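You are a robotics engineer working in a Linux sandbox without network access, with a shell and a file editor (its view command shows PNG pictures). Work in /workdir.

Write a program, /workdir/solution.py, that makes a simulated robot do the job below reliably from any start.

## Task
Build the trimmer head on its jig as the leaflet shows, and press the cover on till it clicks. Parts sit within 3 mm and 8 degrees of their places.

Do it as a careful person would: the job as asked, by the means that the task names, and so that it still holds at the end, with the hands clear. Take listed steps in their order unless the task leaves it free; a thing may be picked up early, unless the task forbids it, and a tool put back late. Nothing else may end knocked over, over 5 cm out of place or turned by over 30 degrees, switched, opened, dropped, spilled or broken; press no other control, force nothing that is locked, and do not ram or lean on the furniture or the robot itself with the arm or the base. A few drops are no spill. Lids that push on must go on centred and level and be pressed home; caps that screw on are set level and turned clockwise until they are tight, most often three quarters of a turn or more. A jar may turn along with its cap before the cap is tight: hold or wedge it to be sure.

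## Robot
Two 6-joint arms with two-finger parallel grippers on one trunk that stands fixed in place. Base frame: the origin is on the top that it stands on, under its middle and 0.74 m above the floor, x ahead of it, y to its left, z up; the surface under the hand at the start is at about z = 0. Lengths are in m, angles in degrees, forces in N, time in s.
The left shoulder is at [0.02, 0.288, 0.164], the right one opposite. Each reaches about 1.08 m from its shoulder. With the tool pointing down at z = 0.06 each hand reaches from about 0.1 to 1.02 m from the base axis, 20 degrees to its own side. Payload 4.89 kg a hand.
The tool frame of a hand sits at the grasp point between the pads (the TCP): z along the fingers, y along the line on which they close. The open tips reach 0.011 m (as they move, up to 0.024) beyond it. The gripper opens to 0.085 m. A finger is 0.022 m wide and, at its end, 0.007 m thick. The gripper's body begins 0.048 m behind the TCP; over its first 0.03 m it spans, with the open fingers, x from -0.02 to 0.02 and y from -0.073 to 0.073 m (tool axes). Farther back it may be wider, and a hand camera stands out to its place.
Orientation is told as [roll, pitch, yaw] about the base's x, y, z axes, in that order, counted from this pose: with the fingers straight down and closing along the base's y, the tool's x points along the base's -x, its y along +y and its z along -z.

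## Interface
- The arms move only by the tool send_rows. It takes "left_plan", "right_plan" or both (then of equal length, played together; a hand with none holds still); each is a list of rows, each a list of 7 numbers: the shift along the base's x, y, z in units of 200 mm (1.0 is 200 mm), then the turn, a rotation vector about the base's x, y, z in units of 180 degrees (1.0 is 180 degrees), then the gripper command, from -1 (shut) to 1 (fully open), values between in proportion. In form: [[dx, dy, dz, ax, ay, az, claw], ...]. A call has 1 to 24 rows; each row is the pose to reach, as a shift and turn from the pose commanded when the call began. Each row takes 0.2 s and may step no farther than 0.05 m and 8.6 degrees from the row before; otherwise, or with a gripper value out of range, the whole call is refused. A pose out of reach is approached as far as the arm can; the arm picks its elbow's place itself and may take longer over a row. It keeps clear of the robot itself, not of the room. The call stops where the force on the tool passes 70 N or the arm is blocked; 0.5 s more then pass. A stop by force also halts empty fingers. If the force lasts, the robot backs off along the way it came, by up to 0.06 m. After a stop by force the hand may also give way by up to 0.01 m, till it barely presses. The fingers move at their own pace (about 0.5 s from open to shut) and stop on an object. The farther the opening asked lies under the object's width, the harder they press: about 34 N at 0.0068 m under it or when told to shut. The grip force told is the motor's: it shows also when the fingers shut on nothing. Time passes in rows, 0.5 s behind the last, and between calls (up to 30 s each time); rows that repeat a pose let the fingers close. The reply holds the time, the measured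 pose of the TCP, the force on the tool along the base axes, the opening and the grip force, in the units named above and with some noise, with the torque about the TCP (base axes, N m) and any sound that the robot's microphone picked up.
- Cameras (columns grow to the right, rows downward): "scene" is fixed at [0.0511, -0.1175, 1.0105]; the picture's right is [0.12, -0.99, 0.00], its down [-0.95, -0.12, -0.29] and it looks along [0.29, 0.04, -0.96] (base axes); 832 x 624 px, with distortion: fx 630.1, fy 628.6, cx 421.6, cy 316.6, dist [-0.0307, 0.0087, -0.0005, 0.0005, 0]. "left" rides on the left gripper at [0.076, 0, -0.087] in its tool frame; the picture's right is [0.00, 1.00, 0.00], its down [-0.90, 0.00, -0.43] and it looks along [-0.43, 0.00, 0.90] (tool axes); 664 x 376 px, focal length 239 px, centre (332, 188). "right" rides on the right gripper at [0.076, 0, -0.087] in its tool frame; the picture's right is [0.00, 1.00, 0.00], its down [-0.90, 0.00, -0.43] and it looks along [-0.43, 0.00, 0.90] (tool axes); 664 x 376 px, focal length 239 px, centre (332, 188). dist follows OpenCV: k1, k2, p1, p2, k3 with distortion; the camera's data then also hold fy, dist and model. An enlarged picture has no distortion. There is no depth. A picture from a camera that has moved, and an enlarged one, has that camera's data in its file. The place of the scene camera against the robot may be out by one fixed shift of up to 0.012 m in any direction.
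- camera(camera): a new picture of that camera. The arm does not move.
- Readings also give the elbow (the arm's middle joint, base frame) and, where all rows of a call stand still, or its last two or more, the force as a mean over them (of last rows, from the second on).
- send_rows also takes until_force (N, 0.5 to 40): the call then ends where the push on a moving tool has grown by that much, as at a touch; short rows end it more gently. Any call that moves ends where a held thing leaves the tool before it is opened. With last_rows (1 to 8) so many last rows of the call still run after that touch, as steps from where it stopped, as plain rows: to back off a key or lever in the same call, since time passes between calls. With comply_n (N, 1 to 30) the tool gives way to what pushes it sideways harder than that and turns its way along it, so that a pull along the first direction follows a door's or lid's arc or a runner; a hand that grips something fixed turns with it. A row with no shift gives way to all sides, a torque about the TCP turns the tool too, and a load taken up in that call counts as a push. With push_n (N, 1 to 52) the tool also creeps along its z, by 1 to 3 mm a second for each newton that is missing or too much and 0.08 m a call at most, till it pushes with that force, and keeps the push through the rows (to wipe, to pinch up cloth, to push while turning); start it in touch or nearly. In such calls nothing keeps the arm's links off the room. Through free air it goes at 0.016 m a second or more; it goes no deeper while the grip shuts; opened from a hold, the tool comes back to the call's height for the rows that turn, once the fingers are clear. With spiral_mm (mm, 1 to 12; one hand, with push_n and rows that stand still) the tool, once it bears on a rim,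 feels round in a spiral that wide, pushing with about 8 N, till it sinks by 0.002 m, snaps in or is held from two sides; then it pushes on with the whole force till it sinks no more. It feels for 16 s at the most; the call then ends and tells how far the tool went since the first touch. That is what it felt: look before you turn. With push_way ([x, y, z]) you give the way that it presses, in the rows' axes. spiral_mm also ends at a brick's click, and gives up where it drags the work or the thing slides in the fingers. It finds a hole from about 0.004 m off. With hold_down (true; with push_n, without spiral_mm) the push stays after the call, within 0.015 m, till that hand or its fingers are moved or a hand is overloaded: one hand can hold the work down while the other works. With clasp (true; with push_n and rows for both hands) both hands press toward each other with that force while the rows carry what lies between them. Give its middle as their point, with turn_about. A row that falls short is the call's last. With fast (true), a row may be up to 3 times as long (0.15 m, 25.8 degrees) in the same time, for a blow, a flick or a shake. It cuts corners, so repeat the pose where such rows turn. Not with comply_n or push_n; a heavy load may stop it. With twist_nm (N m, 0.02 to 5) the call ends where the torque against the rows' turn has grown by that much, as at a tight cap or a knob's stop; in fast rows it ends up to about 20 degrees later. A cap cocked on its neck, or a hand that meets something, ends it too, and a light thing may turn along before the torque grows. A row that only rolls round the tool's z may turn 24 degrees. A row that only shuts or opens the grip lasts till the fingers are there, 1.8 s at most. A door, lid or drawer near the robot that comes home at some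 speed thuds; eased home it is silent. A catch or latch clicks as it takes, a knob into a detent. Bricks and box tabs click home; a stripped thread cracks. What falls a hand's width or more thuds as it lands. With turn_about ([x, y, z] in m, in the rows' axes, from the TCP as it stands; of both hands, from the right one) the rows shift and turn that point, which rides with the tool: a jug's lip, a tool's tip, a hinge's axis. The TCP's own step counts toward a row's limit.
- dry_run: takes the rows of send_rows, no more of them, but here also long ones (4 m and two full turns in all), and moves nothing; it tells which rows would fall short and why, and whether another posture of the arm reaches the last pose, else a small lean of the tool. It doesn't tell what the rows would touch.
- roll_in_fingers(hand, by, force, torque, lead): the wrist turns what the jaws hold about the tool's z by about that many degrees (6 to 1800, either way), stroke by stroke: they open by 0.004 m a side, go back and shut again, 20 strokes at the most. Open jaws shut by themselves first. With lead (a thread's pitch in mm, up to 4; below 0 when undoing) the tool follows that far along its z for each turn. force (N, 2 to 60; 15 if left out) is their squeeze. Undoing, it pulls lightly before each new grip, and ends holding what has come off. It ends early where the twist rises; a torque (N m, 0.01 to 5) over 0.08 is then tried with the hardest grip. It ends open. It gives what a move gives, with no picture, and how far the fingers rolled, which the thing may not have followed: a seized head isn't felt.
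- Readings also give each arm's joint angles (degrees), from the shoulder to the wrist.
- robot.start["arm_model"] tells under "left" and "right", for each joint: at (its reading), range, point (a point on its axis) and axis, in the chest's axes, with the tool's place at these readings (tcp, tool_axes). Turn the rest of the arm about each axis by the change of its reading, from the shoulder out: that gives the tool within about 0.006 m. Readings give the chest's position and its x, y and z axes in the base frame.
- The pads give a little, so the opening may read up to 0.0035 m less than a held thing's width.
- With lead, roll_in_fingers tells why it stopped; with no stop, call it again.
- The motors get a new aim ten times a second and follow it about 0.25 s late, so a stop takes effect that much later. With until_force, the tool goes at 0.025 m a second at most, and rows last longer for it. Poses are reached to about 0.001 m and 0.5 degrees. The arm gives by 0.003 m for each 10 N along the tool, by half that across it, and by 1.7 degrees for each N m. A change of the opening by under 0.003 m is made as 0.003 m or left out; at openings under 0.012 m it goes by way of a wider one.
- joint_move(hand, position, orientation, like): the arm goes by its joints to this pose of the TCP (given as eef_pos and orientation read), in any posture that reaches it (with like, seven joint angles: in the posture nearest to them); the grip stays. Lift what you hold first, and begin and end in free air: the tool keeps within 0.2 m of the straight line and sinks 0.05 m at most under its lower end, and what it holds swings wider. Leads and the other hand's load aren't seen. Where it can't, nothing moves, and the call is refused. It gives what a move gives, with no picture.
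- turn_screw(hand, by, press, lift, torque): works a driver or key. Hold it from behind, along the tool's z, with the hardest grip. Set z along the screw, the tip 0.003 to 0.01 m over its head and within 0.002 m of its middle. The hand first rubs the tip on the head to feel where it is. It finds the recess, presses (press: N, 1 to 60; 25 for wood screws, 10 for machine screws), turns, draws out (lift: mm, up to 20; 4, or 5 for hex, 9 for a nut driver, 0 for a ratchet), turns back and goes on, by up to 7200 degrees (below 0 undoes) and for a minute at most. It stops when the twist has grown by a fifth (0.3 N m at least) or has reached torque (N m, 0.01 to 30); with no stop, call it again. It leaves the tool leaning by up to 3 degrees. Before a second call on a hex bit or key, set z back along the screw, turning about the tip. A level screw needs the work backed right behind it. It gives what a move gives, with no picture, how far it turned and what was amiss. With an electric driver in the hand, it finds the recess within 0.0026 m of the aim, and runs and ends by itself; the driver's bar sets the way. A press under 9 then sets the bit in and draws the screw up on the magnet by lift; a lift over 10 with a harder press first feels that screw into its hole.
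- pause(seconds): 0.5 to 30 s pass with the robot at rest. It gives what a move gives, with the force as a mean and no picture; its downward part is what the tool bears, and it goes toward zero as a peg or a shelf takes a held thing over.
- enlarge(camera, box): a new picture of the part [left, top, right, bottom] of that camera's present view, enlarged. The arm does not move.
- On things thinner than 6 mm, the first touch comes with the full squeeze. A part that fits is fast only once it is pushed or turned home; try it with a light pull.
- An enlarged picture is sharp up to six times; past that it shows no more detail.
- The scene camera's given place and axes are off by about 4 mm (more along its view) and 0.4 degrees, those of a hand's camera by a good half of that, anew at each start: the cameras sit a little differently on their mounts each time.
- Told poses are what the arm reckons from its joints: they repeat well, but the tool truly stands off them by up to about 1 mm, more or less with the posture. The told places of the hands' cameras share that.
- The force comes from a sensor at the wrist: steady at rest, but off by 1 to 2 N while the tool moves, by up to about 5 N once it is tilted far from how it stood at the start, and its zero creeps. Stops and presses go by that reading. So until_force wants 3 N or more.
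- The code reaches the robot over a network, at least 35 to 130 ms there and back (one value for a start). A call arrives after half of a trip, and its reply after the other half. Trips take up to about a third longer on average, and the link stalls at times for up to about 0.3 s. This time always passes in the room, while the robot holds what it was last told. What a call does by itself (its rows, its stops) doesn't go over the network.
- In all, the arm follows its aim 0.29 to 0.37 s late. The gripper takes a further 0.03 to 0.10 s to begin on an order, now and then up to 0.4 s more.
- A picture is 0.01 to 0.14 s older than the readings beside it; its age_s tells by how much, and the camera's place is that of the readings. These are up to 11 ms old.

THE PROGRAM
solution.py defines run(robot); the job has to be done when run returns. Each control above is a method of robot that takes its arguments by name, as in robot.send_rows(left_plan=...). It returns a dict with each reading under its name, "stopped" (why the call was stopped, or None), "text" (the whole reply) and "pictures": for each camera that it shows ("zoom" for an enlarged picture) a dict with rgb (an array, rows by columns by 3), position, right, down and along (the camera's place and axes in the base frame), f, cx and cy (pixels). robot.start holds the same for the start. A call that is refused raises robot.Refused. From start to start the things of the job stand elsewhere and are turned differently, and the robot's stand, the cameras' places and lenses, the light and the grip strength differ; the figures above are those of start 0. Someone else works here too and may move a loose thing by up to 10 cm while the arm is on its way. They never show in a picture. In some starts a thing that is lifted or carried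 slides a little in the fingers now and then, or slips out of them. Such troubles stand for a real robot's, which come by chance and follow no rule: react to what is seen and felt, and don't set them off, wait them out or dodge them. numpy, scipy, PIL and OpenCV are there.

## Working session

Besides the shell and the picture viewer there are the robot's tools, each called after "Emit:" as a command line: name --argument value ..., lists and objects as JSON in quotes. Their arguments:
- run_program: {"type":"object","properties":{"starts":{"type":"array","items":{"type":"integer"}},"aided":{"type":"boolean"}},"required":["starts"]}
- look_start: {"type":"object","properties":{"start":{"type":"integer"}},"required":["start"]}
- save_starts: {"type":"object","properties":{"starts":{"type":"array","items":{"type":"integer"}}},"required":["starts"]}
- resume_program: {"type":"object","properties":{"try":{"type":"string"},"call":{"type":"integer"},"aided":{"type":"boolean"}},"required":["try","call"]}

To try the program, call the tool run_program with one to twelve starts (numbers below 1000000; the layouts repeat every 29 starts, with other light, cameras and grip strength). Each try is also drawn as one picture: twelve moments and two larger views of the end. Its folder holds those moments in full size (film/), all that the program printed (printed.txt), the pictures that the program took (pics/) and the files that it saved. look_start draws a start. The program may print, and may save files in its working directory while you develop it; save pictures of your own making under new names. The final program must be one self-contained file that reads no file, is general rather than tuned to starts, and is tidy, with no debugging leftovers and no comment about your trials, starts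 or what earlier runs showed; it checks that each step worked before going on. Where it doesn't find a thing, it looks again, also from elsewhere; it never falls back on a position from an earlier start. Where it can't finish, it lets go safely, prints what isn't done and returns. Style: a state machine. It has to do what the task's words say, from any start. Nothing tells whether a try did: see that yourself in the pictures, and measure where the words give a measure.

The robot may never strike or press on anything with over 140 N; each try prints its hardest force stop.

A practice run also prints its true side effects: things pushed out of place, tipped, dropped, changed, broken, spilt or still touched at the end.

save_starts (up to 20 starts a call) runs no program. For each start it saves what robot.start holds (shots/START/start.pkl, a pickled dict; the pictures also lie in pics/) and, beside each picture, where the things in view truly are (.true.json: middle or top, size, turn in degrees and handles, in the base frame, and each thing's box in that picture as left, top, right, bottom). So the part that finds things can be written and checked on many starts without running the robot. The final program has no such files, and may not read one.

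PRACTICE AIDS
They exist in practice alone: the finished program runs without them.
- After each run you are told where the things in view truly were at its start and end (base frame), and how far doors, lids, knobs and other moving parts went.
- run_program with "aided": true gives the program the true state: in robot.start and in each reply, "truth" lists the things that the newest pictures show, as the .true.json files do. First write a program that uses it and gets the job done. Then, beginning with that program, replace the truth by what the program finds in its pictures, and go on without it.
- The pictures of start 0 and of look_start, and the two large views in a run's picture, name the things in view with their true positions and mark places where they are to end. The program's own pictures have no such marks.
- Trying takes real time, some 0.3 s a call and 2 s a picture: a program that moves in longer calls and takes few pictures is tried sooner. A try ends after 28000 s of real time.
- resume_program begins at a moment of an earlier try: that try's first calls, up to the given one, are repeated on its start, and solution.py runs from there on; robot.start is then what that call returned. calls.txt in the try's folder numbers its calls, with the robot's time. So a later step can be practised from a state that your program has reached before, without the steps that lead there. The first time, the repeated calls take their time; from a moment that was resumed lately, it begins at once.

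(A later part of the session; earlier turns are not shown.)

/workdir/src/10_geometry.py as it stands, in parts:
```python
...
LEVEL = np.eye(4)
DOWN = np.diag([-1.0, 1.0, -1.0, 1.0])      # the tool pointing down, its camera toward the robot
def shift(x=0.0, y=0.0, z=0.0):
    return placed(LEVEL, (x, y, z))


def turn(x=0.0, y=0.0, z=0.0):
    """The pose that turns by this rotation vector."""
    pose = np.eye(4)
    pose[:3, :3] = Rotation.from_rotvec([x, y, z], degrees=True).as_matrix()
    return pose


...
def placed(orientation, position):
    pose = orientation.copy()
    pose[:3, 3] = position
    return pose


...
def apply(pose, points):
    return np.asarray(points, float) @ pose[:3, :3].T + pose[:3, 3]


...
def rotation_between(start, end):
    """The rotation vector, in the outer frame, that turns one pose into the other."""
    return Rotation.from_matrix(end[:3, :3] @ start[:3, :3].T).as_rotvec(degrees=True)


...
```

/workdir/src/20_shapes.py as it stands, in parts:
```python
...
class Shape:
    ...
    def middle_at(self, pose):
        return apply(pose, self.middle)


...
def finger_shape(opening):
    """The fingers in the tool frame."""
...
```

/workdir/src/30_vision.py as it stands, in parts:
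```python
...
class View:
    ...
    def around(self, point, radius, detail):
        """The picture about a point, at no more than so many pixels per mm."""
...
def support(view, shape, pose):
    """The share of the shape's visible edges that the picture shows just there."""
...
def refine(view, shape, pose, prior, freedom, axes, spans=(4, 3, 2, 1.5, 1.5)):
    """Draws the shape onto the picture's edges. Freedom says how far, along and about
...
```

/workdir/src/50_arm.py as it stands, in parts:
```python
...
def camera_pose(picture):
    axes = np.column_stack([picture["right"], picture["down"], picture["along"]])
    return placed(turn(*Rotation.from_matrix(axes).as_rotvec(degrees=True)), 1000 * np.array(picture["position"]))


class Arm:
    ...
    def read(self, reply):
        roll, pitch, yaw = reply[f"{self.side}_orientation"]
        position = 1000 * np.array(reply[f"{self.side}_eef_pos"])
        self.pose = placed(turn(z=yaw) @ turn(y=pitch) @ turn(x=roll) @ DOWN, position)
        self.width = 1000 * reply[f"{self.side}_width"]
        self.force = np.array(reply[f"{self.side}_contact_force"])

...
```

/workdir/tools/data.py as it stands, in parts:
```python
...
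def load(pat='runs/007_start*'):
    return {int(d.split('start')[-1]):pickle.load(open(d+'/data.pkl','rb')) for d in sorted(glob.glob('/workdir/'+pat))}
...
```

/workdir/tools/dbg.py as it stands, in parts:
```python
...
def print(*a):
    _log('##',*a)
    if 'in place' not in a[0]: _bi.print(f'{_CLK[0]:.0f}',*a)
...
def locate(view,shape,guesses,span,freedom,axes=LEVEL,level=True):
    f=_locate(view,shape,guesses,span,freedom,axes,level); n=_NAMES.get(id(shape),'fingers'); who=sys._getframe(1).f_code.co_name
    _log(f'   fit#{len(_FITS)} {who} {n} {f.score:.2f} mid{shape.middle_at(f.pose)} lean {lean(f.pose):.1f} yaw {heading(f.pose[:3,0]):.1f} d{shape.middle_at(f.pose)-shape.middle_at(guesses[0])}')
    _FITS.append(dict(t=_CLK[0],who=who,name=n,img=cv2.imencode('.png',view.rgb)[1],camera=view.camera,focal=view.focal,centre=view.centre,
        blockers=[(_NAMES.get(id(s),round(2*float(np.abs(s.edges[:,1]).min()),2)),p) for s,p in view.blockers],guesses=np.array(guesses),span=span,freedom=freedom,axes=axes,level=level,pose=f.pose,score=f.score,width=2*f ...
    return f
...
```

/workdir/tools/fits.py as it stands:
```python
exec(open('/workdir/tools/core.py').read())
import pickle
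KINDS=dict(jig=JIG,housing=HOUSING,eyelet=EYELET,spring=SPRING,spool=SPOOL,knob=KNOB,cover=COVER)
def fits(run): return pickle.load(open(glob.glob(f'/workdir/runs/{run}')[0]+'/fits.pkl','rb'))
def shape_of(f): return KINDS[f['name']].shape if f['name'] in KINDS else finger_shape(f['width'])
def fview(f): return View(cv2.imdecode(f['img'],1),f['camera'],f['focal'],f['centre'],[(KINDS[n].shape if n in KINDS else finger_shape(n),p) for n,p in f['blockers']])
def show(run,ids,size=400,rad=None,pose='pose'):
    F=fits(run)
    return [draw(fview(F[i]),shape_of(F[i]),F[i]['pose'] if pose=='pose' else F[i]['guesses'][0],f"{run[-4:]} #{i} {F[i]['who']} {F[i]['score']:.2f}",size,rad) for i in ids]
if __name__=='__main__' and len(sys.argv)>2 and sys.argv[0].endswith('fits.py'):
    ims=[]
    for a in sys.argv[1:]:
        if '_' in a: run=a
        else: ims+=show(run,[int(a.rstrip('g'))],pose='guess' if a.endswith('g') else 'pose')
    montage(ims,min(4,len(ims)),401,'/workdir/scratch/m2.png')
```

```bash
cd /workdir && cat > scratch/v.py <<'EOF'
import sys; sys.argv=['x']
exec(open('/workdir/tools/fits.py').read())
for s in range(8):
    d=pickle.load(open(f'shots/{s}/start.pkl','rb'))
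    for side in ('left','right'):
        r,p,y=d[f'{side}_orientation']; T=placed(turn(z=y)@turn(y=p)@turn(x=r)@DOWN,1000*np.array(d[f'{side}_eef_pos']))
        M=inv(T)@camera_pose(d['pictures'][side]); print(s,side,M[:3,3],rotation_between(LEVEL,M),d[f'{side}_orientation'])
import re
for run in ('008_start0','008_start42','008_start44'):
    F=fits(run); last={}; n=0
    for line in open(f'runs/{run}/log.txt'):
        m=re.match(r'\s*[\d.]+\s+([lr]) n\d+ .*at \[(.*?)\] rv\[(.*?)\]',line)
        if m: side=m[1]; last=placed(turn(*map(float,m[3].split()))@DOWN,list(map(float,m[2].split())))
        m=re.match(r'.*fit#(\d+) track',line)
        if m and n<24:
            n+=1; T=F[int(m[1])]['blockers'][0][1]
            print(run[4:],side,m[1],'yaw %5.0f'%rotation_between(DOWN,last)[2],(T-last)[:3,3],rotation_between(last,T))
EOF
python scratch/v.py
```

```text
0 left [ 77.    -0.03 -86.2 ] [-19.96 -20.01  88.49] [0.0, 0.0, -0.1]
0 right [ 75.9   0.  -86.4] [-19.9  -20.02  88.46] [0.0, 0.0, 0.0]
1 left [ 76.65  -0.37 -86.53] [-20.06 -19.92  88.45] [0.0, -0.1, 0.1]
1 right [ 75.55  -0.1  -86.53] [-20.01 -19.89  88.42] [0.0, -0.1, 0.0]
2 left [ 75.95  -0.6  -86.43] [-19.97 -19.95  88.37] [0.0, -0.1, 0.0]
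2 right [ 76.    -0.13 -86.5 ] [-19.99 -20.02  88.28] [0.0, 0.0, -0.1]
3 left [ 76.   -0.7 -86.6] [-19.98 -20.05  88.34] [0.0, 0.0, 0.0]
3 right [ 75.6  -0.1 -86.4] [-19.97 -19.98  88.35] [0.0, 0.0, 0.0]
4 left [ 75.1    1.17 -86.3 ] [-20.07 -19.98  88.32] [0.0, 0.0, -0.1]
4 right [ 75.75   0.05 -86.03] [-19.99 -20.    88.41] [0.1, -0.1, 0.0]
5 left [ 74.6  -0.2 -86.4] [-19.99 -19.96  88.41] [0.0, 0.0, 0.0]
5 right [ 75.7  -0.1 -86.7] [-19.95 -19.97  88.4 ] [0.0, 0.0, 0.0]
6 left [ 74.6  -0.6 -86.1] [-19.98 -19.98  88.33] [0.0, 0.0, 0.0]
6 right [ 75.8    0.15 -86.  ] [-20.02 -20.01  88.37] [0.1, 0.0, 0.0]
7 left [ 76.35  -0.8  -86.53] [-20.04 -19.98  88.38] [0.0, -0.1, 0.0]
7 right [ 75.65  -0.35 -86.27] [-19.99 -20.01  88.38] [0.1, 0.1, 0.0]
start0 l 17 yaw   -44 [-0.07 -1.05  0.09] [-0.    0.03 -0.05]
start0 l 18 yaw   -44 [-0.14 -0.73  0.4 ] [ 0.01  0.   -0.05]
start0 l 20 yaw    -0 [0.12 0.25 0.2 ] [-0.   -0.05  0.04]
start0 l 21 yaw    -0 [0.38 0.28 0.21] [-0.02  0.02  0.05]
start0 l 23 yaw   -65 [-0.37 -1.38  0.18] [-0.09 -0.02  0.03]
start0 l 24 yaw   -65 [-0.56 -1.52  0.01] [0.01 0.01 0.05]
start0 l 26 yaw     0 [0.19 0.45 0.46] [-0.01  0.   -0.03]
start0 l 27 yaw    -0 [0.35 0.1  0.13] [ 0.02  0.03 -0.02]
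start0 l 32 yaw    86 [-1.37  1.54  0.24] [0.02 0.11 0.03]
start0 l 33 yaw    86 [-1.32  1.56  0.06] [0.02 0.08 0.02]
start0 l 35 yaw     0 [0.16 0.26 0.26] [ 0.02  0.06 -0.03]
start0 l 36 yaw    -0 [0.31 0.22 0.2 ] [ 0.03  0.02 -0.01]
start0 r 39 yaw     0 [-0.02 -0.26 -0.31] [-0.   -0.02 -0.02]
start0 r 40 yaw     0 [ 0.16 -0.35 -0.02] [ 0.01 -0.01 -0.02]
start0 r 42 yaw    -0 [ 0.16 -0.34 -0.07] [-0.01  0.05 -0.02]
start0 r 43 yaw    -0 [ 0.31 -0.36 -0.05] [ 0.03 -0.01 -0.04]
start0 r 46 yaw   -45 [-0.04 -0.41 -0.13] [-0.08 -0.1   0.03]
start0 r 47 yaw   -45 [ 0.37 -0.17 -0.25] [-0.12  0.03 -0.07]
start0 r 49 yaw     0 [ 0.24 -0.06  0.13] [-0.01  0.04  0.01]
start0 r 50 yaw    -0 [ 0.21 -0.28 -0.22] [-0.03  0.02 -0.02]
start0 r 53 yaw    -0 [ 0.47 -0.06  0.07] [-0.03  0.02  0.  ]
start0 r 54 yaw    -0 [ 0.1  -0.08 -0.09] [-0.03 -0.03 -0.01]
start0 r 56 yaw    -0 [ 0.24 -0.17 -0.08] [-0.02 -0.06 -0.05]
start0 r 57 yaw     0 [ 0.43 -0.37 -0.24] [ 0.02 -0.02 -0.06]
start42 l 14 yaw   -17 [-0.32  0.03 -0.24] [ 0.03 -0.02  0.01]
start42 l 15 yaw   -17 [-0.25  0.04 -0.46] [ 0.03 -0.    0.02]
start42 l 17 yaw     0 [-0.04  0.3  -0.  ] [ 0.08 -0.07 -0.01]
start42 l 18 yaw     0 [-0.17  0.51  0.11] [ 0.01 -0.06  0.01]
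start42 l 20 yaw    22 [-0.18  0.45  0.09] [ 0.04 -0.    0.03]
start42 l 21 yaw    22 [-0.39  0.45  0.09] [0.05 0.   0.02]
start42 l 23 yaw     0 [-0.1   0.14 -0.24] [ 0.06 -0.07  0.03]
start42 l 25 yaw     0 [-0.4   0.43 -0.37] [0.08 0.01 0.04]
start42 l 27 yaw     1 [-0.15  0.65 -0.38] [ 0.06  0.   -0.05]
start42 l 29 yaw     2 [-0.4   0.31  0.04] [ 0.02 -0.06  0.03]
start42 l 30 yaw     2 [-0.13  0.18 -0.16] [ 0.02 -0.05  0.03]
start42 l 32 yaw     1 [-0.25  0.44  0.22] [ 0.01 -0.04  0.05]
start42 l 34 yaw     1 [-0.66  0.64 -0.1 ] [ 0.04 -0.   -0.05]
start42 l 36 yaw     0 [-0.16  0.35 -0.36] [0.01 0.02 0.01]
start42 l 38 yaw    -0 [-0.47  0.08  0.  ] [ 0.08 -0.05  0.03]
start42 l 39 yaw    -0 [-0.34  0.39  0.02] [ 0.08 -0.01 -0.  ]
start42 l 41 yaw     0 [-0.23  0.66  0.12] [ 0.08 -0.01  0.01]
start42 l 43 yaw     0 [-0.48  0.25  0.07] [ 0.03 -0.01 -0.07]
start42 l 45 yaw     0 [-0.48  0.22 -0.05] [ 0.05 -0.01  0.01]
start42 r 47 yaw    -0 [-0.57  0.05  0.28] [-0.09  0.05 -0.04]
start42 r 48 yaw    -0 [-0.15  0.04 -0.44] [-0.05  0.03  0.01]
start42 r 50 yaw     0 [-0.71  0.34  0.1 ] [-0.06  0.   -0.01]
start42 r 51 yaw    -0 [-0.33  0.27  0.22] [-0.08 -0.01 -0.  ]
start42 l 53 yaw    35 [-0.57  0.55 -0.04] [ 0.03  0.01 -0.04]
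start44 l 13 yaw   -48 [-0.32  0.94 -0.07] [0.1  0.05 0.08]
start44 l 14 yaw   -48 [-0.23  0.85 -0.18] [ 0.06 -0.03  0.09]
start44 l 16 yaw     0 [-0.1  -0.32  0.33] [ 0.03  0.03 -0.01]
start44 l 17 yaw    -0 [ 0.11 -0.27  0.01] [ 0.04 -0.01  0.1 ]
start44 l 19 yaw   -80 [0.44 1.51 0.12] [0.07 0.03 0.09]
start44 l 20 yaw   -80 [0.26 1.35 0.14] [0.04 0.03 0.07]
start44 l 22 yaw     0 [ 0.2   0.05 -0.06] [0.05 0.   0.06]
start44 l 24 yaw     0 [0.04 0.04 0.47] [ 0.02 -0.01  0.04]
start44 l 26 yaw    -0 [-0.2  -0.03  0.39] [0.1  0.04 0.05]
start44 l 28 yaw     0 [-0.13  0.03  0.17] [0.02 0.02 0.03]
start44 l 29 yaw    -0 [0.28 0.27 0.29] [0.   0.01 0.04]
start44 l 31 yaw     0 [ 0.05  0.3  -0.04] [0.01 0.03 0.02]
start44 l 33 yaw     1 [ 0.25 -0.22  0.29] [0.01 0.03 0.01]
start44 l 35 yaw     1 [ 0.16 -0.06  0.32] [ 0.01 -0.03  0.11]
start44 l 37 yaw     1 [ 0.44 -0.3   0.08] [ 0.02 -0.01  0.07]
start44 l 38 yaw     1 [ 0.1   0.17 -0.12] [ 0.09 -0.03  0.08]
start44 l 40 yaw     1 [0.09 0.01 0.5 ] [-0.   -0.02  0.01]
start44 l 42 yaw     0 [-0.08 -0.06  0.24] [ 0.   -0.04  0.07]
start44 l 44 yaw     1 [ 0.02 -0.21  0.34] [0.06 0.   0.03]
start44 l 46 yaw     0 [-0.07  0.06  0.31] [0.09 0.02 0.07]
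start44 l 47 yaw    -0 [ 0.23 -0.12  0.23] [-0.   -0.02  0.04]
start44 l 49 yaw     1 [0.12 0.16 0.25] [ 0.09 -0.02  0.07]
start44 l 51 yaw     1 [0.16 0.01 0.34] [ 0.09 -0.    0.01]
start44 l 53 yaw     1 [ 0.13 -0.3   0.29] [0.09 0.01 0.09]
```

```bash
cd /workdir && n=$(grep -n "second eyelet is in place" runs/008_start42/log.txt | cut -d: -f1); tail -n +$n runs/008_start42/log.txt | cut -c1-175 | head -85; tail -12 runs/008_start44/log.txt | cut -c1-250
```

```text
2195.2 ## the second eyelet is in place
2195.2 INSPECT spring right cpu 91
2197.6    r n6  at [ 238.3 -101.1   95.4] rv[ 0.   0.1 -0.1] err[ 0.5  0.2 -0. ] w 85.1 F[0.5 0.5 1.1]  
2197.6    fit#445 identify spring 0.47 mid[ 236.6 -101.1   10.4] lean 89.4 yaw -90.9 d[-1.4  0.2  0.4]
2197.6 GRASP spring right cpu 91
2197.6    grips [(np.float64(1.3), 'stand up', 41, '[ 223.5 -101.    29.1] rv[ -0.2 -35.   -0.5]'), (np.float64(1.9), 'stand up', 34, '[ 223.5 -101.    29.1] rv[ -0.2 -35.   -
2199.8    r n2  at [ 238.3 -101.    95.3] rv[-0.1  0.  -0.1] err[ 0.4  0.2 -0.1] w 40.9 F[0.5 0.7 1. ]  
2201.6    r n5  at [ 223.5 -101.3   85.2] rv[ -0.2 -34.6  -0.5] err[-0.  -0.3  0.1] w 40.9 F[-1.3  1.4  1.3]  
2203.0    r n3  at [ 223.4 -101.3   57.9] rv[ -0.  -34.9  -0.6] err[-0.1 -0.3 -0. ] w 40.9 F[-1.4  1.4  2.1]  
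2203.0    fit#446 track spring 0.50 mid[ 234.8 -100.9   10.6] lean 89.9 yaw 89.6 d[-1.7  0.2  0.2]
2204.3    r n1  at [ 222.  -101.2   57.8] rv[ -0.  -34.9  -0.6] err[ 0.2 -0.4 -0.3] w 40.9 F[-1.3  0.7  1.2]  
2206.7    r n8 {'until_force': 6} at [ 221.8 -101.    29.9] rv[ -0.3 -35.1  -0.4] err[ 0.  -0.2  0.6] w 40.9 F[-1.   1.5  1.1]  
2206.7    fit#447 track spring 0.46 mid[ 233.9 -101.4   10.9] lean 89.9 yaw 89.0 d[-0.9 -0.4  0.3]
2208.4    r n2  at [ 221.8 -101.    29.9] rv[ -0.3 -35.1  -0.4] err[ 0.  -0.2  0.6] w 20.7 F[-1.3  1.7  1.7]  
2208.4 SET_DOWN spring right cpu 92
2210.1    r n3  at [ 221.9 -101.2   94.8] rv[ -0.3 -35.   -0.5] err[ 0.1 -0.4  0.1] w 20.7 F[-1.1  1.4  1. ]  
2213.5    r n13  at [ 214.4 -131.7   95.3] rv[ 19.6  52.1 -36.8] err[0.3 0.3 0.6] w 20.7 F[1.5 2.  1.1]  
2215.1    r n4  at [ 213.8 -132.4   37. ] rv[ 19.6  52.5 -36.7] err[-0.3 -0.4 -0.1] w 20.7 F[0.9 1.8 2. ]  
2216.9    r n5 {'until_force': 6} at [ 214.7 -131.6   24. ] rv[ 19.6  52.5 -36.7] err[0.6 0.4 5.9] w 20.7 F[1.1 2.1 2.2] stopped in row 5 (right hand): the force on the tool c
2218.3    r n2  at [ 214.7 -131.6   23.9] rv[ 19.6  52.5 -36.7] err[ 0.   0.  -0.1] w 30.8 F[0.8 2.  1.3]  
2219.3    r n1  at [ 214.3 -131.7   54.8] rv[ 19.5  52.4 -36.7] err[-0.4 -0.1 -0.4] w 30.8 F[1.7 1.5 0.5]  
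2219.3 INSPECT spring right cpu 92
2220.3    r n1  at [ 213.9 -131.8   87.7] rv[ 19.5  52.4 -36.6] err[-0.7 -0.2 -0.3] w 30.8 F[1.  1.3 0.4]  
2223.0    r n9  at [ 200.3 -119.5   97. ] rv[ 0.1 -0.1  0. ] err[-0.2  0.1  0.8] w 30.8 F[0.  0.2 0.9]  
2224.4    r n3  at [ 200.5 -119.3   95.8] rv[ 0.2 -0.  -0.1] err[-0.   0.3 -0.4] w 30.8 F[0.  0.2 1.1]  
2226.0    r n2  at [ 200.5 -119.3   95.8] rv[ 0.2 -0.  -0.1] err[-0.   0.2 -0.3] w 85.1 F[0.2 0.2 1. ]  
2226.0    fit#448 identify spring 0.54 mid[ 200.5 -119.1   10. ] lean 0.3 yaw 120.9 d[-0.6  0.5 -0. ]
2226.0 GRASP spring right cpu 92
2226.0    grips [(np.float64(0.1), 'fit', 41, '[ 200.5 -119.1   30.3] rv[-0. -0.  0.]'), (np.float64(0.2), 'fit', 41, '[ 200.5 -119.1   30.3] rv[ -0.  -0. -15.]')]
2228.8    r n2  at [ 200.5 -119.3   95.8] rv[0.2 0.  0. ] err[-0.   0.2 -0.3] w 40.9 F[0.  0.4 1. ]  
2229.8    r n1  at [ 200.7 -119.4   82.5] rv[0.1 0.  0. ] err[ 0.2 -0.3 -0.1] w 40.9 F[-0.1  0.5  0.5]  
2231.2    r n3  at [ 200.2 -119.5   55.4] rv[ 0.2 -0.  -0.1] err[-0.3 -0.4 -0. ] w 40.9 F[0.  1.  1.7]  
2231.2    fit#449 track spring 0.57 mid[ 199.5 -119.3    9.9] lean 0.6 yaw -175.7 d[-1.  -0.2 -0.1]
2232.5    r n1  at [ 199.5 -118.8   55.4] rv[ 0.2 -0.1 -0.1] err[0.  0.5 0. ] w 40.9 F[-0.1  0.5  1.5]  
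2234.7    r n7 {'until_force': 6} at [ 199.  -119.2   30.7] rv[0.2 0.  0. ] err[-0.5  0.1  0.5] w 40.9 F[ 0.1 -0.1  0.7]  
2234.7    fit#450 track spring 0.55 mid[ 200.2 -119.1    9.8] lean 0.8 yaw 4.4 d[ 0.7  0.2 -0.1]
2236.4    r n2  at [ 199.  -119.2   30.7] rv[-0.3  0.  -0.1] err[-0.5  0.1  0.5] w 20.7 F[0.  0.8 0.7]  
2236.4 INSERT spring right cpu 93
2237.8    r n3  at [ 198.8 -119.3  118.9] rv[-0.3  0.  -0.1] err[-0.7  0.   0.4] w 20.7 F[-0.6  0.2  0.5]  
2240.6    r n10  at [373.5  -0.1 120.5] rv[ 0.4  0.6 -1.1] err[-0.   0.4 -0. ] w 20.7 F[-0.4 -0.1  0.3]  
2240.6    fit#451 sight_load spring 0.49 mid[378.   -0.5  95. ] lean 0.9 yaw 3.3 d[ 3.6 -0.4 -4.6]
2240.6    fit#452 track housing 0.59 mid[374.8  -0.2  58.3] lean 0.2 yaw 89.8 d[-0.2  0.1 -0.3]
2242.1    r n1  at [369.8  -0.8 120.5] rv[1.  0.4 1.4] err[ 0.4 -0.3 -0. ] w 20.7 F[-0.2  0.   0.9]  
2243.8    r n12 {'until_force': 6} at [369.7  -0.6 108.6] rv[1.1 0.5 1.5] err[ 0.3 -0.1 35. ] w 20.7 F[-0.2  0.9  1.7] stopped in row 6 (right hand): the force on the tool cha
2243.8 ## insert: the spring stopped 31.0 mm over its seat
2244.9    r n1  at [369.7  -0.8 123. ] rv[1.  0.5 1.4] err[ 0.  -0.2  0.1] w 20.7 F[0.  0.8 0.2]  
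2246.3    r n3  at [369.6  -0.9 124.7] rv[1.  0.  1.5] err[ 0.2 -0.4 -0.2] w 20.7 F[0.2 0.  0.3]  
2246.3    fit#453 sight_load spring 0.46 mid[374.7  -0.7  99. ] lean 1.5 yaw 5.8 d[ 0.2 -0.1 -0.2]
2246.3    fit#454 track housing 0.57 mid[375.2  -0.3  58.3] lean 0.2 yaw 89.9 d[ 0.4 -0.1  0. ]
2247.8    r n1  at [370.2  -0.2 124.5] rv[0.8 1.2 1.5] err[-0.   0.2 -0.3] w 20.7 F[0.2 0.3 0.8]  
2249.8    r n13 {'until_force': 6} at [370.8   0.  108.5] rv[0.8 1.1 1.5] err[ 0.6  0.4 34.6] w 20.7 F[-0.1  0.6  1.3] stopped in row 7 (right hand): the force on the tool cha
2249.8 ## insert: the spring stopped 30.6 mm over its seat
2250.8    r n1  at [370.3  -0.4 123.2] rv[0.8 1.2 1.5] err[-0.5 -0.4  0.1] w 20.7 F[0.6 0.7 0.9]  
2252.4    r n3  at [370.4  -0.5 124.8] rv[0.9 1.8 1.5] err[ 0.2 -0.1 -0.4] w 20.7 F[ 0.7  0.4 -0.1]  
2252.4    fit#455 sight_load spring 0.46 mid[374.8  -0.3  99.2] lean 0.1 yaw 5.8 d[ 0. -0.  0.]
2252.4    fit#456 track housing 0.56 mid[375.1  -0.2  58.3] lean 0.2 yaw 89.9 d[-0.   0.1 -0. ]
2253.9    r n1  at [370.4  -0.5 124.8] rv[0.9 1.8 1.5] err[ 0.  -0.2 -0.3] w 20.7 F[0.5 0.6 0.1]  
2255.9    r n13 {'until_force': 6} at [370.8  -0.3 108.4] rv[1.3 2.2 1.5] err[ 0.4 -0.  34.5] w 20.7 F[0.4 0.8 1.8] stopped in row 7 (right hand): the force on the tool change
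2255.9 ## insert: the spring stopped 30.4 mm over its seat
2255.9 SET_DOWN spring right cpu 94
2257.1    r n1  at [370.5  -0.5 123.2] rv[1.2 2.2 1.5] err[-0.3 -0.2 -0.1] w 20.7 F[0.1 0.4 0.4]  
2259.1    r n6  at [194.5   0.  123.1] rv[ 0.6  1.7 -0. ] err[-0.7 -0.1 -0.2] w 20.7 F[-0.3  0.4  0.5]  
2260.9    r n5  at [194.5   0.1  49.8] rv[ 0.6  1.7 -0. ] err[-0.7  0.  -0.1] w 20.7 F[0.4 0.4 1.3]  
2262.7    r n5 {'until_force': 6} at [195.    0.7  31.2] rv[ 1.  2. -0.] err[-0.2  0.6  0.3] w 20.7 F[0.1 0.3 0.9]  
2264.1    r n2  at [195.    0.7  31.1] rv[ 1.  2. -0.] err[-0.2  0.6  0.2] w 30.4 F[0.1 0.2 1.2]  
2265.1    r n1  at [194.8   0.4  51.2] rv[ 1.  2. -0.] err[-0.4  0.3  0.1] w 30.4 F[ 0.2  0.5 -0.2]  
2265.1 INSPECT spring right cpu 94
2266.2    r n1  at [194.6   0.4  84.6] rv[ 1.  2. -0.] err[-0.5  0.2  0.2] w 30.4 F[0.1 0.9 0.6]  
2269.8    r n14  at [ 380.1 -400.5  330.1] rv[-0.1  0.2  0.1] err[ 0.1 -0.5  0.1] w 30.4 F[0.2 1.2 0.4]  
2273.4    l n14  at [199.7   0.7  90.6] rv[-0.1 -0.   0.1] err[-0.1  0.   0.1] w 19.6 F[-0.8  0.8 -0.7]  
2275.0    l n2  at [199.5   0.7  90.6] rv[-0.2 -0.   0.1] err[-0.3  0.   0. ] w 85.1 F[-0.7  0.7 -0.7]  
2275.0    fit#457 identify spring 0.46 mid[195.6   0.4   9.9] lean 1.8 yaw 123.3 d[-2.2 -0.3 -0.1]
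2275.0 GRASP spring left cpu 94
2275.0    grips [(np.float64(0.1), 'fit', 41, '[195.6   0.4  30.2] rv[-0.  0. -0.]'), (np.float64(0.2), 'fit', 41, '[195.6   0.4  30.2] rv[-0.  0. 15.]')]
2277.5    l n2  at [199.5   0.7  90.5] rv[-0.2 -0.   0.1] err[-0.3  0.  -0.1] w 41.2 F[-0.9  0.9 -0.5]  
2278.5    l n1  at [195.9   0.4  82.5] rv[-0.2 -0.   0.1] err[ 0.3  0.  -0. ] w 41.2 F[-0.7  0.8 -0.3]  
2279.9    l n3  at [195.7   0.5  55.2] rv[-0.2 -0.   0.1] err[ 0.1  0.1 -0.1] w 41.2 F[-1.   0.2 -0.5]  
2279.9    fit#458 track spring 0.04 mid[194.1  -4.9   9.9] lean 1.8 yaw 63.1 d[-1.5 -5.2 -0. ]
2279.9 ## grasp: the spring has been moved
2279.9 RECOVER spring left cpu 95
2281.2    l n1  at [195.4   0.9  87.1] rv[-0.2 -0.   0.1] err[-0.2  0.5  0.5] w 41.2 F[-1.1  0.5 -0.8]  
2281.2 INSPECT spring left cpu 95
2282.6    l n3  at [195.5   0.7  95. ] rv[-0.2 -0.   0.1] err[-0.1  0.3  0.1] w 41.2 F[-1.   0.4 -1. ]  
2284.2    l n2  at [195.9   0.3  94.9] rv[-0.2 -0.   0.1] err[ 0.3 -0.2 -0. ] w 84.7 F[-0.9  0.5 -0.8]  
2284.2    fit#459 identify spring 0.03 mid[181.    8.7  10. ] lean 0.3 yaw -179.9 d[-14.6   8.3  -0. ]
1559.0    fit#361 track eyelet 0.78 mid[372.  179.8  21.8] lean 0.3 yaw 90.1 d[0.1 0.1 0. ]
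1560.1    l n1  at [373.1 180.2  69.7] rv[-0.2 -0.2  0.1] err[1.1 0.4 0.4] w 30.4 F[-0.7  0.3  0.8]  
1562.6    l n8 {'until_force': 6} at [372.1 179.4  41.1] rv[ 0.3 -0.3  0.1] err[ 0.1 -0.4 -0.2] w 30.4 F[-0.8  0.6  0.6]  
1562.6    fit#362 track eyelet 0.77 mid[371.7 179.6  21.9] lean 0.1 yaw 90.0 d[-0.4 -0.2  0.2]
1564.3    l n2  at [372.1 179.4  41.1] rv[ 0.3 -0.3  0.1] err[ 0.1 -0.4 -0.2] w 9.9 F[-0.6  0.2  0.7]  
1564.3 INSERT first eyelet left cpu 74
1565.8    l n3  at [371.8 179.6 115. ] rv[ 0.3 -0.3  0.1] err[-0.2 -0.2  0.5] w 0.0 F[-0.2 -0.4  0.4]  
1565.8 ## insert: the first eyelet slipped out of the fingers
1565.8 FINISH first eyelet left cpu 74
1566.2    l n9  at [371.9 179.7 114.7] rv[ 0.3 -0.3  0.1] err[  -8.1 -220.3 -215.3] w 0.0 F[ 0.1 -0.2  0.7] stopped in row 1 (left hand): the held thing left the tool; the commanded pose is now the measured one 
1566.2 ## finish: the left arm was stopped
1566.2 ## not done: first eyelet, second eyelet, spring, spool, knob, cover
```

```bash
cd /workdir && cat > tools/t_load.py <<'EOF'
import sys; sys.argv=['x']
exec(open('/workdir/tools/fits.py').read())
for run in ('008_start0','008_start42','008_start44'):
    F=fits(run); n=0
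    for i,f in enumerate(F):
        if f['who']!='sight_load' or F[i-2]['who']=='sight_load': continue
        n+=1
        if n>12 and i<len(F)-50: continue
        v=fview(f); v.blockers=[(finger_shape(f['blockers'][0][0]-1.6),f['blockers'][0][1])]
        S=shape_of(f); T=f['axes']; g=f['guesses'][0]; held=inv(T)@g
        fine=v.around(S.middle_at(g),S.reach+16,S.detail)
        zs=np.arange(-2,10.1,0.5)
        sc=[support(fine,S,T@shift(z=z)@held) for z in zs]
        z=zs[int(np.argmax(sc))]
        r=refine(fine,S,T@shift(z=z)@held,T@shift(z=z)@held,(0.05,0.3,2,0.3,0.3,1),T,(2,1.5,1.5))
        d=apply(inv(T),S.middle_at(r.pose))-S.middle_at(held)
        fr=locate(v,S,list(f['guesses']),6,f['freedom'],T,False)
        print(run[-7:],i,f['name'],f"zbest {z:.1f} {max(sc):.2f} at0 {sc[4]:.2f} refined {r.score:.2f}",d,f"| free {fr.score:.2f}",apply(inv(T),S.middle_at(fr.pose))-S.middle_at(held),rotation_between(held,inv(T)@fr.pose))
EOF
python tools/t_load.py
```

```text
_start0 19 housing zbest 0.0 0.68 at0 0.68 refined 0.68 [-0.01 -0.    0.03] | free 0.68 [-0.04 -0.    0.08] [ 0.02 -0.03 -0.03]
_start0 25 eyelet zbest 1.5 0.55 at0 0.37 refined 0.63 [-0.01 -0.02  1.73] | free 0.64 [-0.36 -0.01  2.23] [-0.1   0.14 -0.25]
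_start0 34 eyelet zbest 0.0 0.72 at0 0.72 refined 0.76 [ 0.   -0.01  0.08] | free 0.76 [-0.09 -0.01  0.26] [-0.23  0.34 -0.21]
_start0 41 spring zbest 0.0 0.47 at0 0.47 refined 0.48 [0.01 0.03 0.12] | free 0.51 [-1.3  -0.02  2.59] [-0.21  1.14  0.06]
_start0 48 spring zbest 0.0 0.43 at0 0.43 refined 0.47 [0.   0.05 0.1 ] | free 0.52 [ 0.8   0.04 -0.71] [0.27 1.98 0.06]
_start0 55 spool zbest 0.5 0.61 at0 0.54 refined 0.67 [ 0.01 -0.02  0.3 ] | free 0.67 [ 0.03 -0.04  0.28] [0.35 0.08 0.01]
_start0 61 knob zbest 0.0 0.65 at0 0.65 refined 0.67 [-0.01  0.    0.1 ] | free 0.67 [-0.02  0.    0.13] [ 0.04 -0.1  -0.  ]
_start0 80 cover zbest 0.0 0.51 at0 0.51 refined 0.59 [-0.01 -0.04 -0.1 ] | free 0.59 [-0.02 -0.03 -0.07] [0.81 0.01 0.01]
start42 16 housing zbest 0.0 0.51 at0 0.51 refined 0.53 [0.04 0.03 0.09] | free 0.54 [ 0.12  0.02 -0.  ] [-0.01  0.05  0.03]
start42 22 eyelet zbest 0.0 0.47 at0 0.47 refined 0.50 [-0.01 -0.02  0.04] | free 0.58 [-0.42 -0.01  0.54] [-0.27 -0.08  0.05]
start42 31 eyelet zbest 0.0 0.57 at0 0.57 refined 0.59 [-0.01 -0.    0.09] | free 0.60 [-0.65  0.02  0.87] [-0.17 -0.18 -0.21]
start42 40 eyelet zbest 0.0 0.58 at0 0.58 refined 0.61 [-0.    0.03  0.07] | free 0.61 [-0.13  0.02  0.22] [ 0.16 -0.08  0.16]
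start42 49 eyelet zbest 0.0 0.70 at0 0.70 refined 0.71 [-0.01 -0.01 -0.02] | free 0.74 [-0.33 -0.01  0.35] [ 0.13 -0.4  -0.08]
start42 55 eyelet zbest 0.0 0.55 at0 0.55 refined 0.60 [-0.01 -0.    0.14] | free 0.61 [-0.34  0.02  0.56] [-0.15  0.04 -0.31]
start42 64 eyelet zbest 0.0 0.55 at0 0.55 refined 0.56 [-0.01  0.02  0.07] | free 0.57 [-0.25  0.02  0.38] [ 0.1  -0.13  0.26]
start42 73 eyelet zbest 0.0 0.47 at0 0.47 refined 0.50 [-0.01 -0.   -0.03] | free 0.59 [-0.44  0.    0.46] [-0.06 -0.24  0.31]
start42 82 eyelet zbest 0.0 0.67 at0 0.67 refined 0.69 [-0.01 -0.02 -0.09] | free 0.69 [-0.39 -0.02  0.47] [0.09 0.11 0.09]
start42 91 eyelet zbest 0.5 0.63 at0 0.55 refined 0.70 [-0.   -0.03  0.36] | free 0.72 [-0.04 -0.03  0.47] [0.14 0.42 0.14]
start42 100 eyelet zbest 0.0 0.68 at0 0.68 refined 0.70 [-0.01 -0.01  0.12] | free 0.71 [-0.29 -0.02  0.52] [0.19 0.13 0.06]
start42 109 eyelet zbest 0.0 0.62 at0 0.62 refined 0.70 [-0.01 -0.02  0.17] | free 0.72 [-0.39 -0.02  0.72] [ 0.18  0.26 -0.25]
start42 442 eyelet zbest -0.5 0.67 at0 0.50 refined 0.68 [-0.01 -0.02 -0.45] | free 0.71 [-0.54 -0.03  0.15] [ 0.15 -0.44  0.18]
start42 451 spring zbest 0.0 0.44 at0 0.44 refined 0.44 [ 0.   -0.01  0.02] | free 0.47 [-3.65 -0.44  4.56] [0.65 0.15 0.22]
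start42 464 spring zbest 0.0 0.48 at0 0.48 refined 0.49 [ 0.    0.07 -0.  ] | free 0.50 [ 0.25  0.07 -0.31] [-0.28 -0.05 -0.01]
start42 470 spool zbest 0.5 0.64 at0 0.57 refined 0.68 [-0.   -0.01  0.32] | free 0.68 [-0.01 -0.01  0.32] [ 0.    0.02 -0.  ]
start42 476 knob zbest 0.0 0.65 at0 0.65 refined 0.70 [ 0.01 -0.02  0.12] | free 0.70 [ 0.04 -0.03  0.07] [ 0.29 -0.33  0.02]
start42 482 cover zbest 0.5 0.62 at0 0.50 refined 0.63 [ 0.05 -0.02  0.39] | free 0.63 [ 0.11 -0.02  0.31] [0.03 0.08 0.  ]
start44 15 housing zbest 0.0 0.57 at0 0.57 refined 0.60 [0.03 0.05 0.02] | free 0.60 [0.06 0.05 0.01] [ 0.   -0.03  0.38]
start44 21 eyelet zbest 0.0 0.59 at0 0.59 refined 0.64 [-0.    0.03  0.14] | free 0.64 [-0.26  0.04  0.45] [-0.06 -0.09 -0.12]
start44 30 eyelet zbest 0.0 0.55 at0 0.55 refined 0.60 [-0.01  0.03 -0.02] | free 0.71 [-0.67  0.03  0.82] [-0.04 -0.24  0.33]
start44 39 eyelet zbest 0.0 0.51 at0 0.51 refined 0.56 [-0.01  0.04 -0.12] | free 0.69 [-0.75  0.03  0.85] [ 0.37 -0.03 -0.07]
start44 48 eyelet zbest 0.0 0.63 at0 0.63 refined 0.69 [-0.01  0.03  0.1 ] | free 0.69 [-0.31  0.03  0.49] [-0.03  0.01  0.26]
start44 57 eyelet zbest 0.0 0.55 at0 0.55 refined 0.58 [-0.01  0.04 -0.02] | free 0.71 [-0.62  0.04  0.73] [ 0.17 -0.22  0.24]
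start44 66 eyelet zbest 0.0 0.46 at0 0.46 refined 0.55 [-0.01  0.04 -0.17] | free 0.70 [-0.83  0.02  0.83] [ 0.51 -0.42 -0.28]
start44 75 eyelet zbest 0.0 0.60 at0 0.60 refined 0.65 [-0.01  0.02 -0.01] | free 0.69 [-1.06  0.03  1.33] [-0.01 -0.22 -0.1 ]
start44 84 eyelet zbest 0.0 0.63 at0 0.63 refined 0.69 [-0.01  0.03  0.05] | free 0.69 [-0.43  0.03  0.64] [-0.03  0.18  0.3 ]
start44 93 eyelet zbest 0.0 0.50 at0 0.50 refined 0.57 [-0.01  0.03  0.03] | free 0.70 [-1.    0.03  1.27] [-0.02 -0.43  0.45]
start44 102 eyelet zbest 0.0 0.53 at0 0.53 refined 0.56 [-0.01  0.03  0.07] | free 0.65 [-0.9   0.02  1.28] [0.29 0.05 0.22]
start44 111 eyelet zbest 0.0 0.55 at0 0.55 refined 0.57 [-0.01  0.02  0.01] | free 0.68 [-0.73  0.03  0.94] [-0.15 -0.22  0.23]
start44 318 eyelet zbest 0.0 0.65 at0 0.65 refined 0.68 [-0.01  0.03  0.06] | free 0.71 [-0.46  0.03  0.67] [-0.03  0.27  0.02]
start44 327 eyelet zbest 0.0 0.62 at0 0.62 refined 0.68 [-0.01  0.02  0.17] | free 0.69 [-0.45  0.04  0.8 ] [-0.12  0.2   0.03]
start44 336 eyelet zbest 0.0 0.58 at0 0.58 refined 0.59 [-0.01  0.02 -0.03] | free 0.69 [-0.96  0.03  1.22] [ 0.09 -0.13  0.1 ]
start44 345 eyelet zbest 0.0 0.53 at0 0.53 refined 0.67 [-0.01  0.04  0.12] | free 0.70 [-0.36  0.02  0.58] [0.15 0.03 0.75]
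start44 354 eyelet zbest 0.0 0.56 at0 0.56 refined 0.59 [-0.01  0.03  0.07] | free 0.68 [-0.64  0.02  0.87] [-0.02 -0.22  0.13]
```

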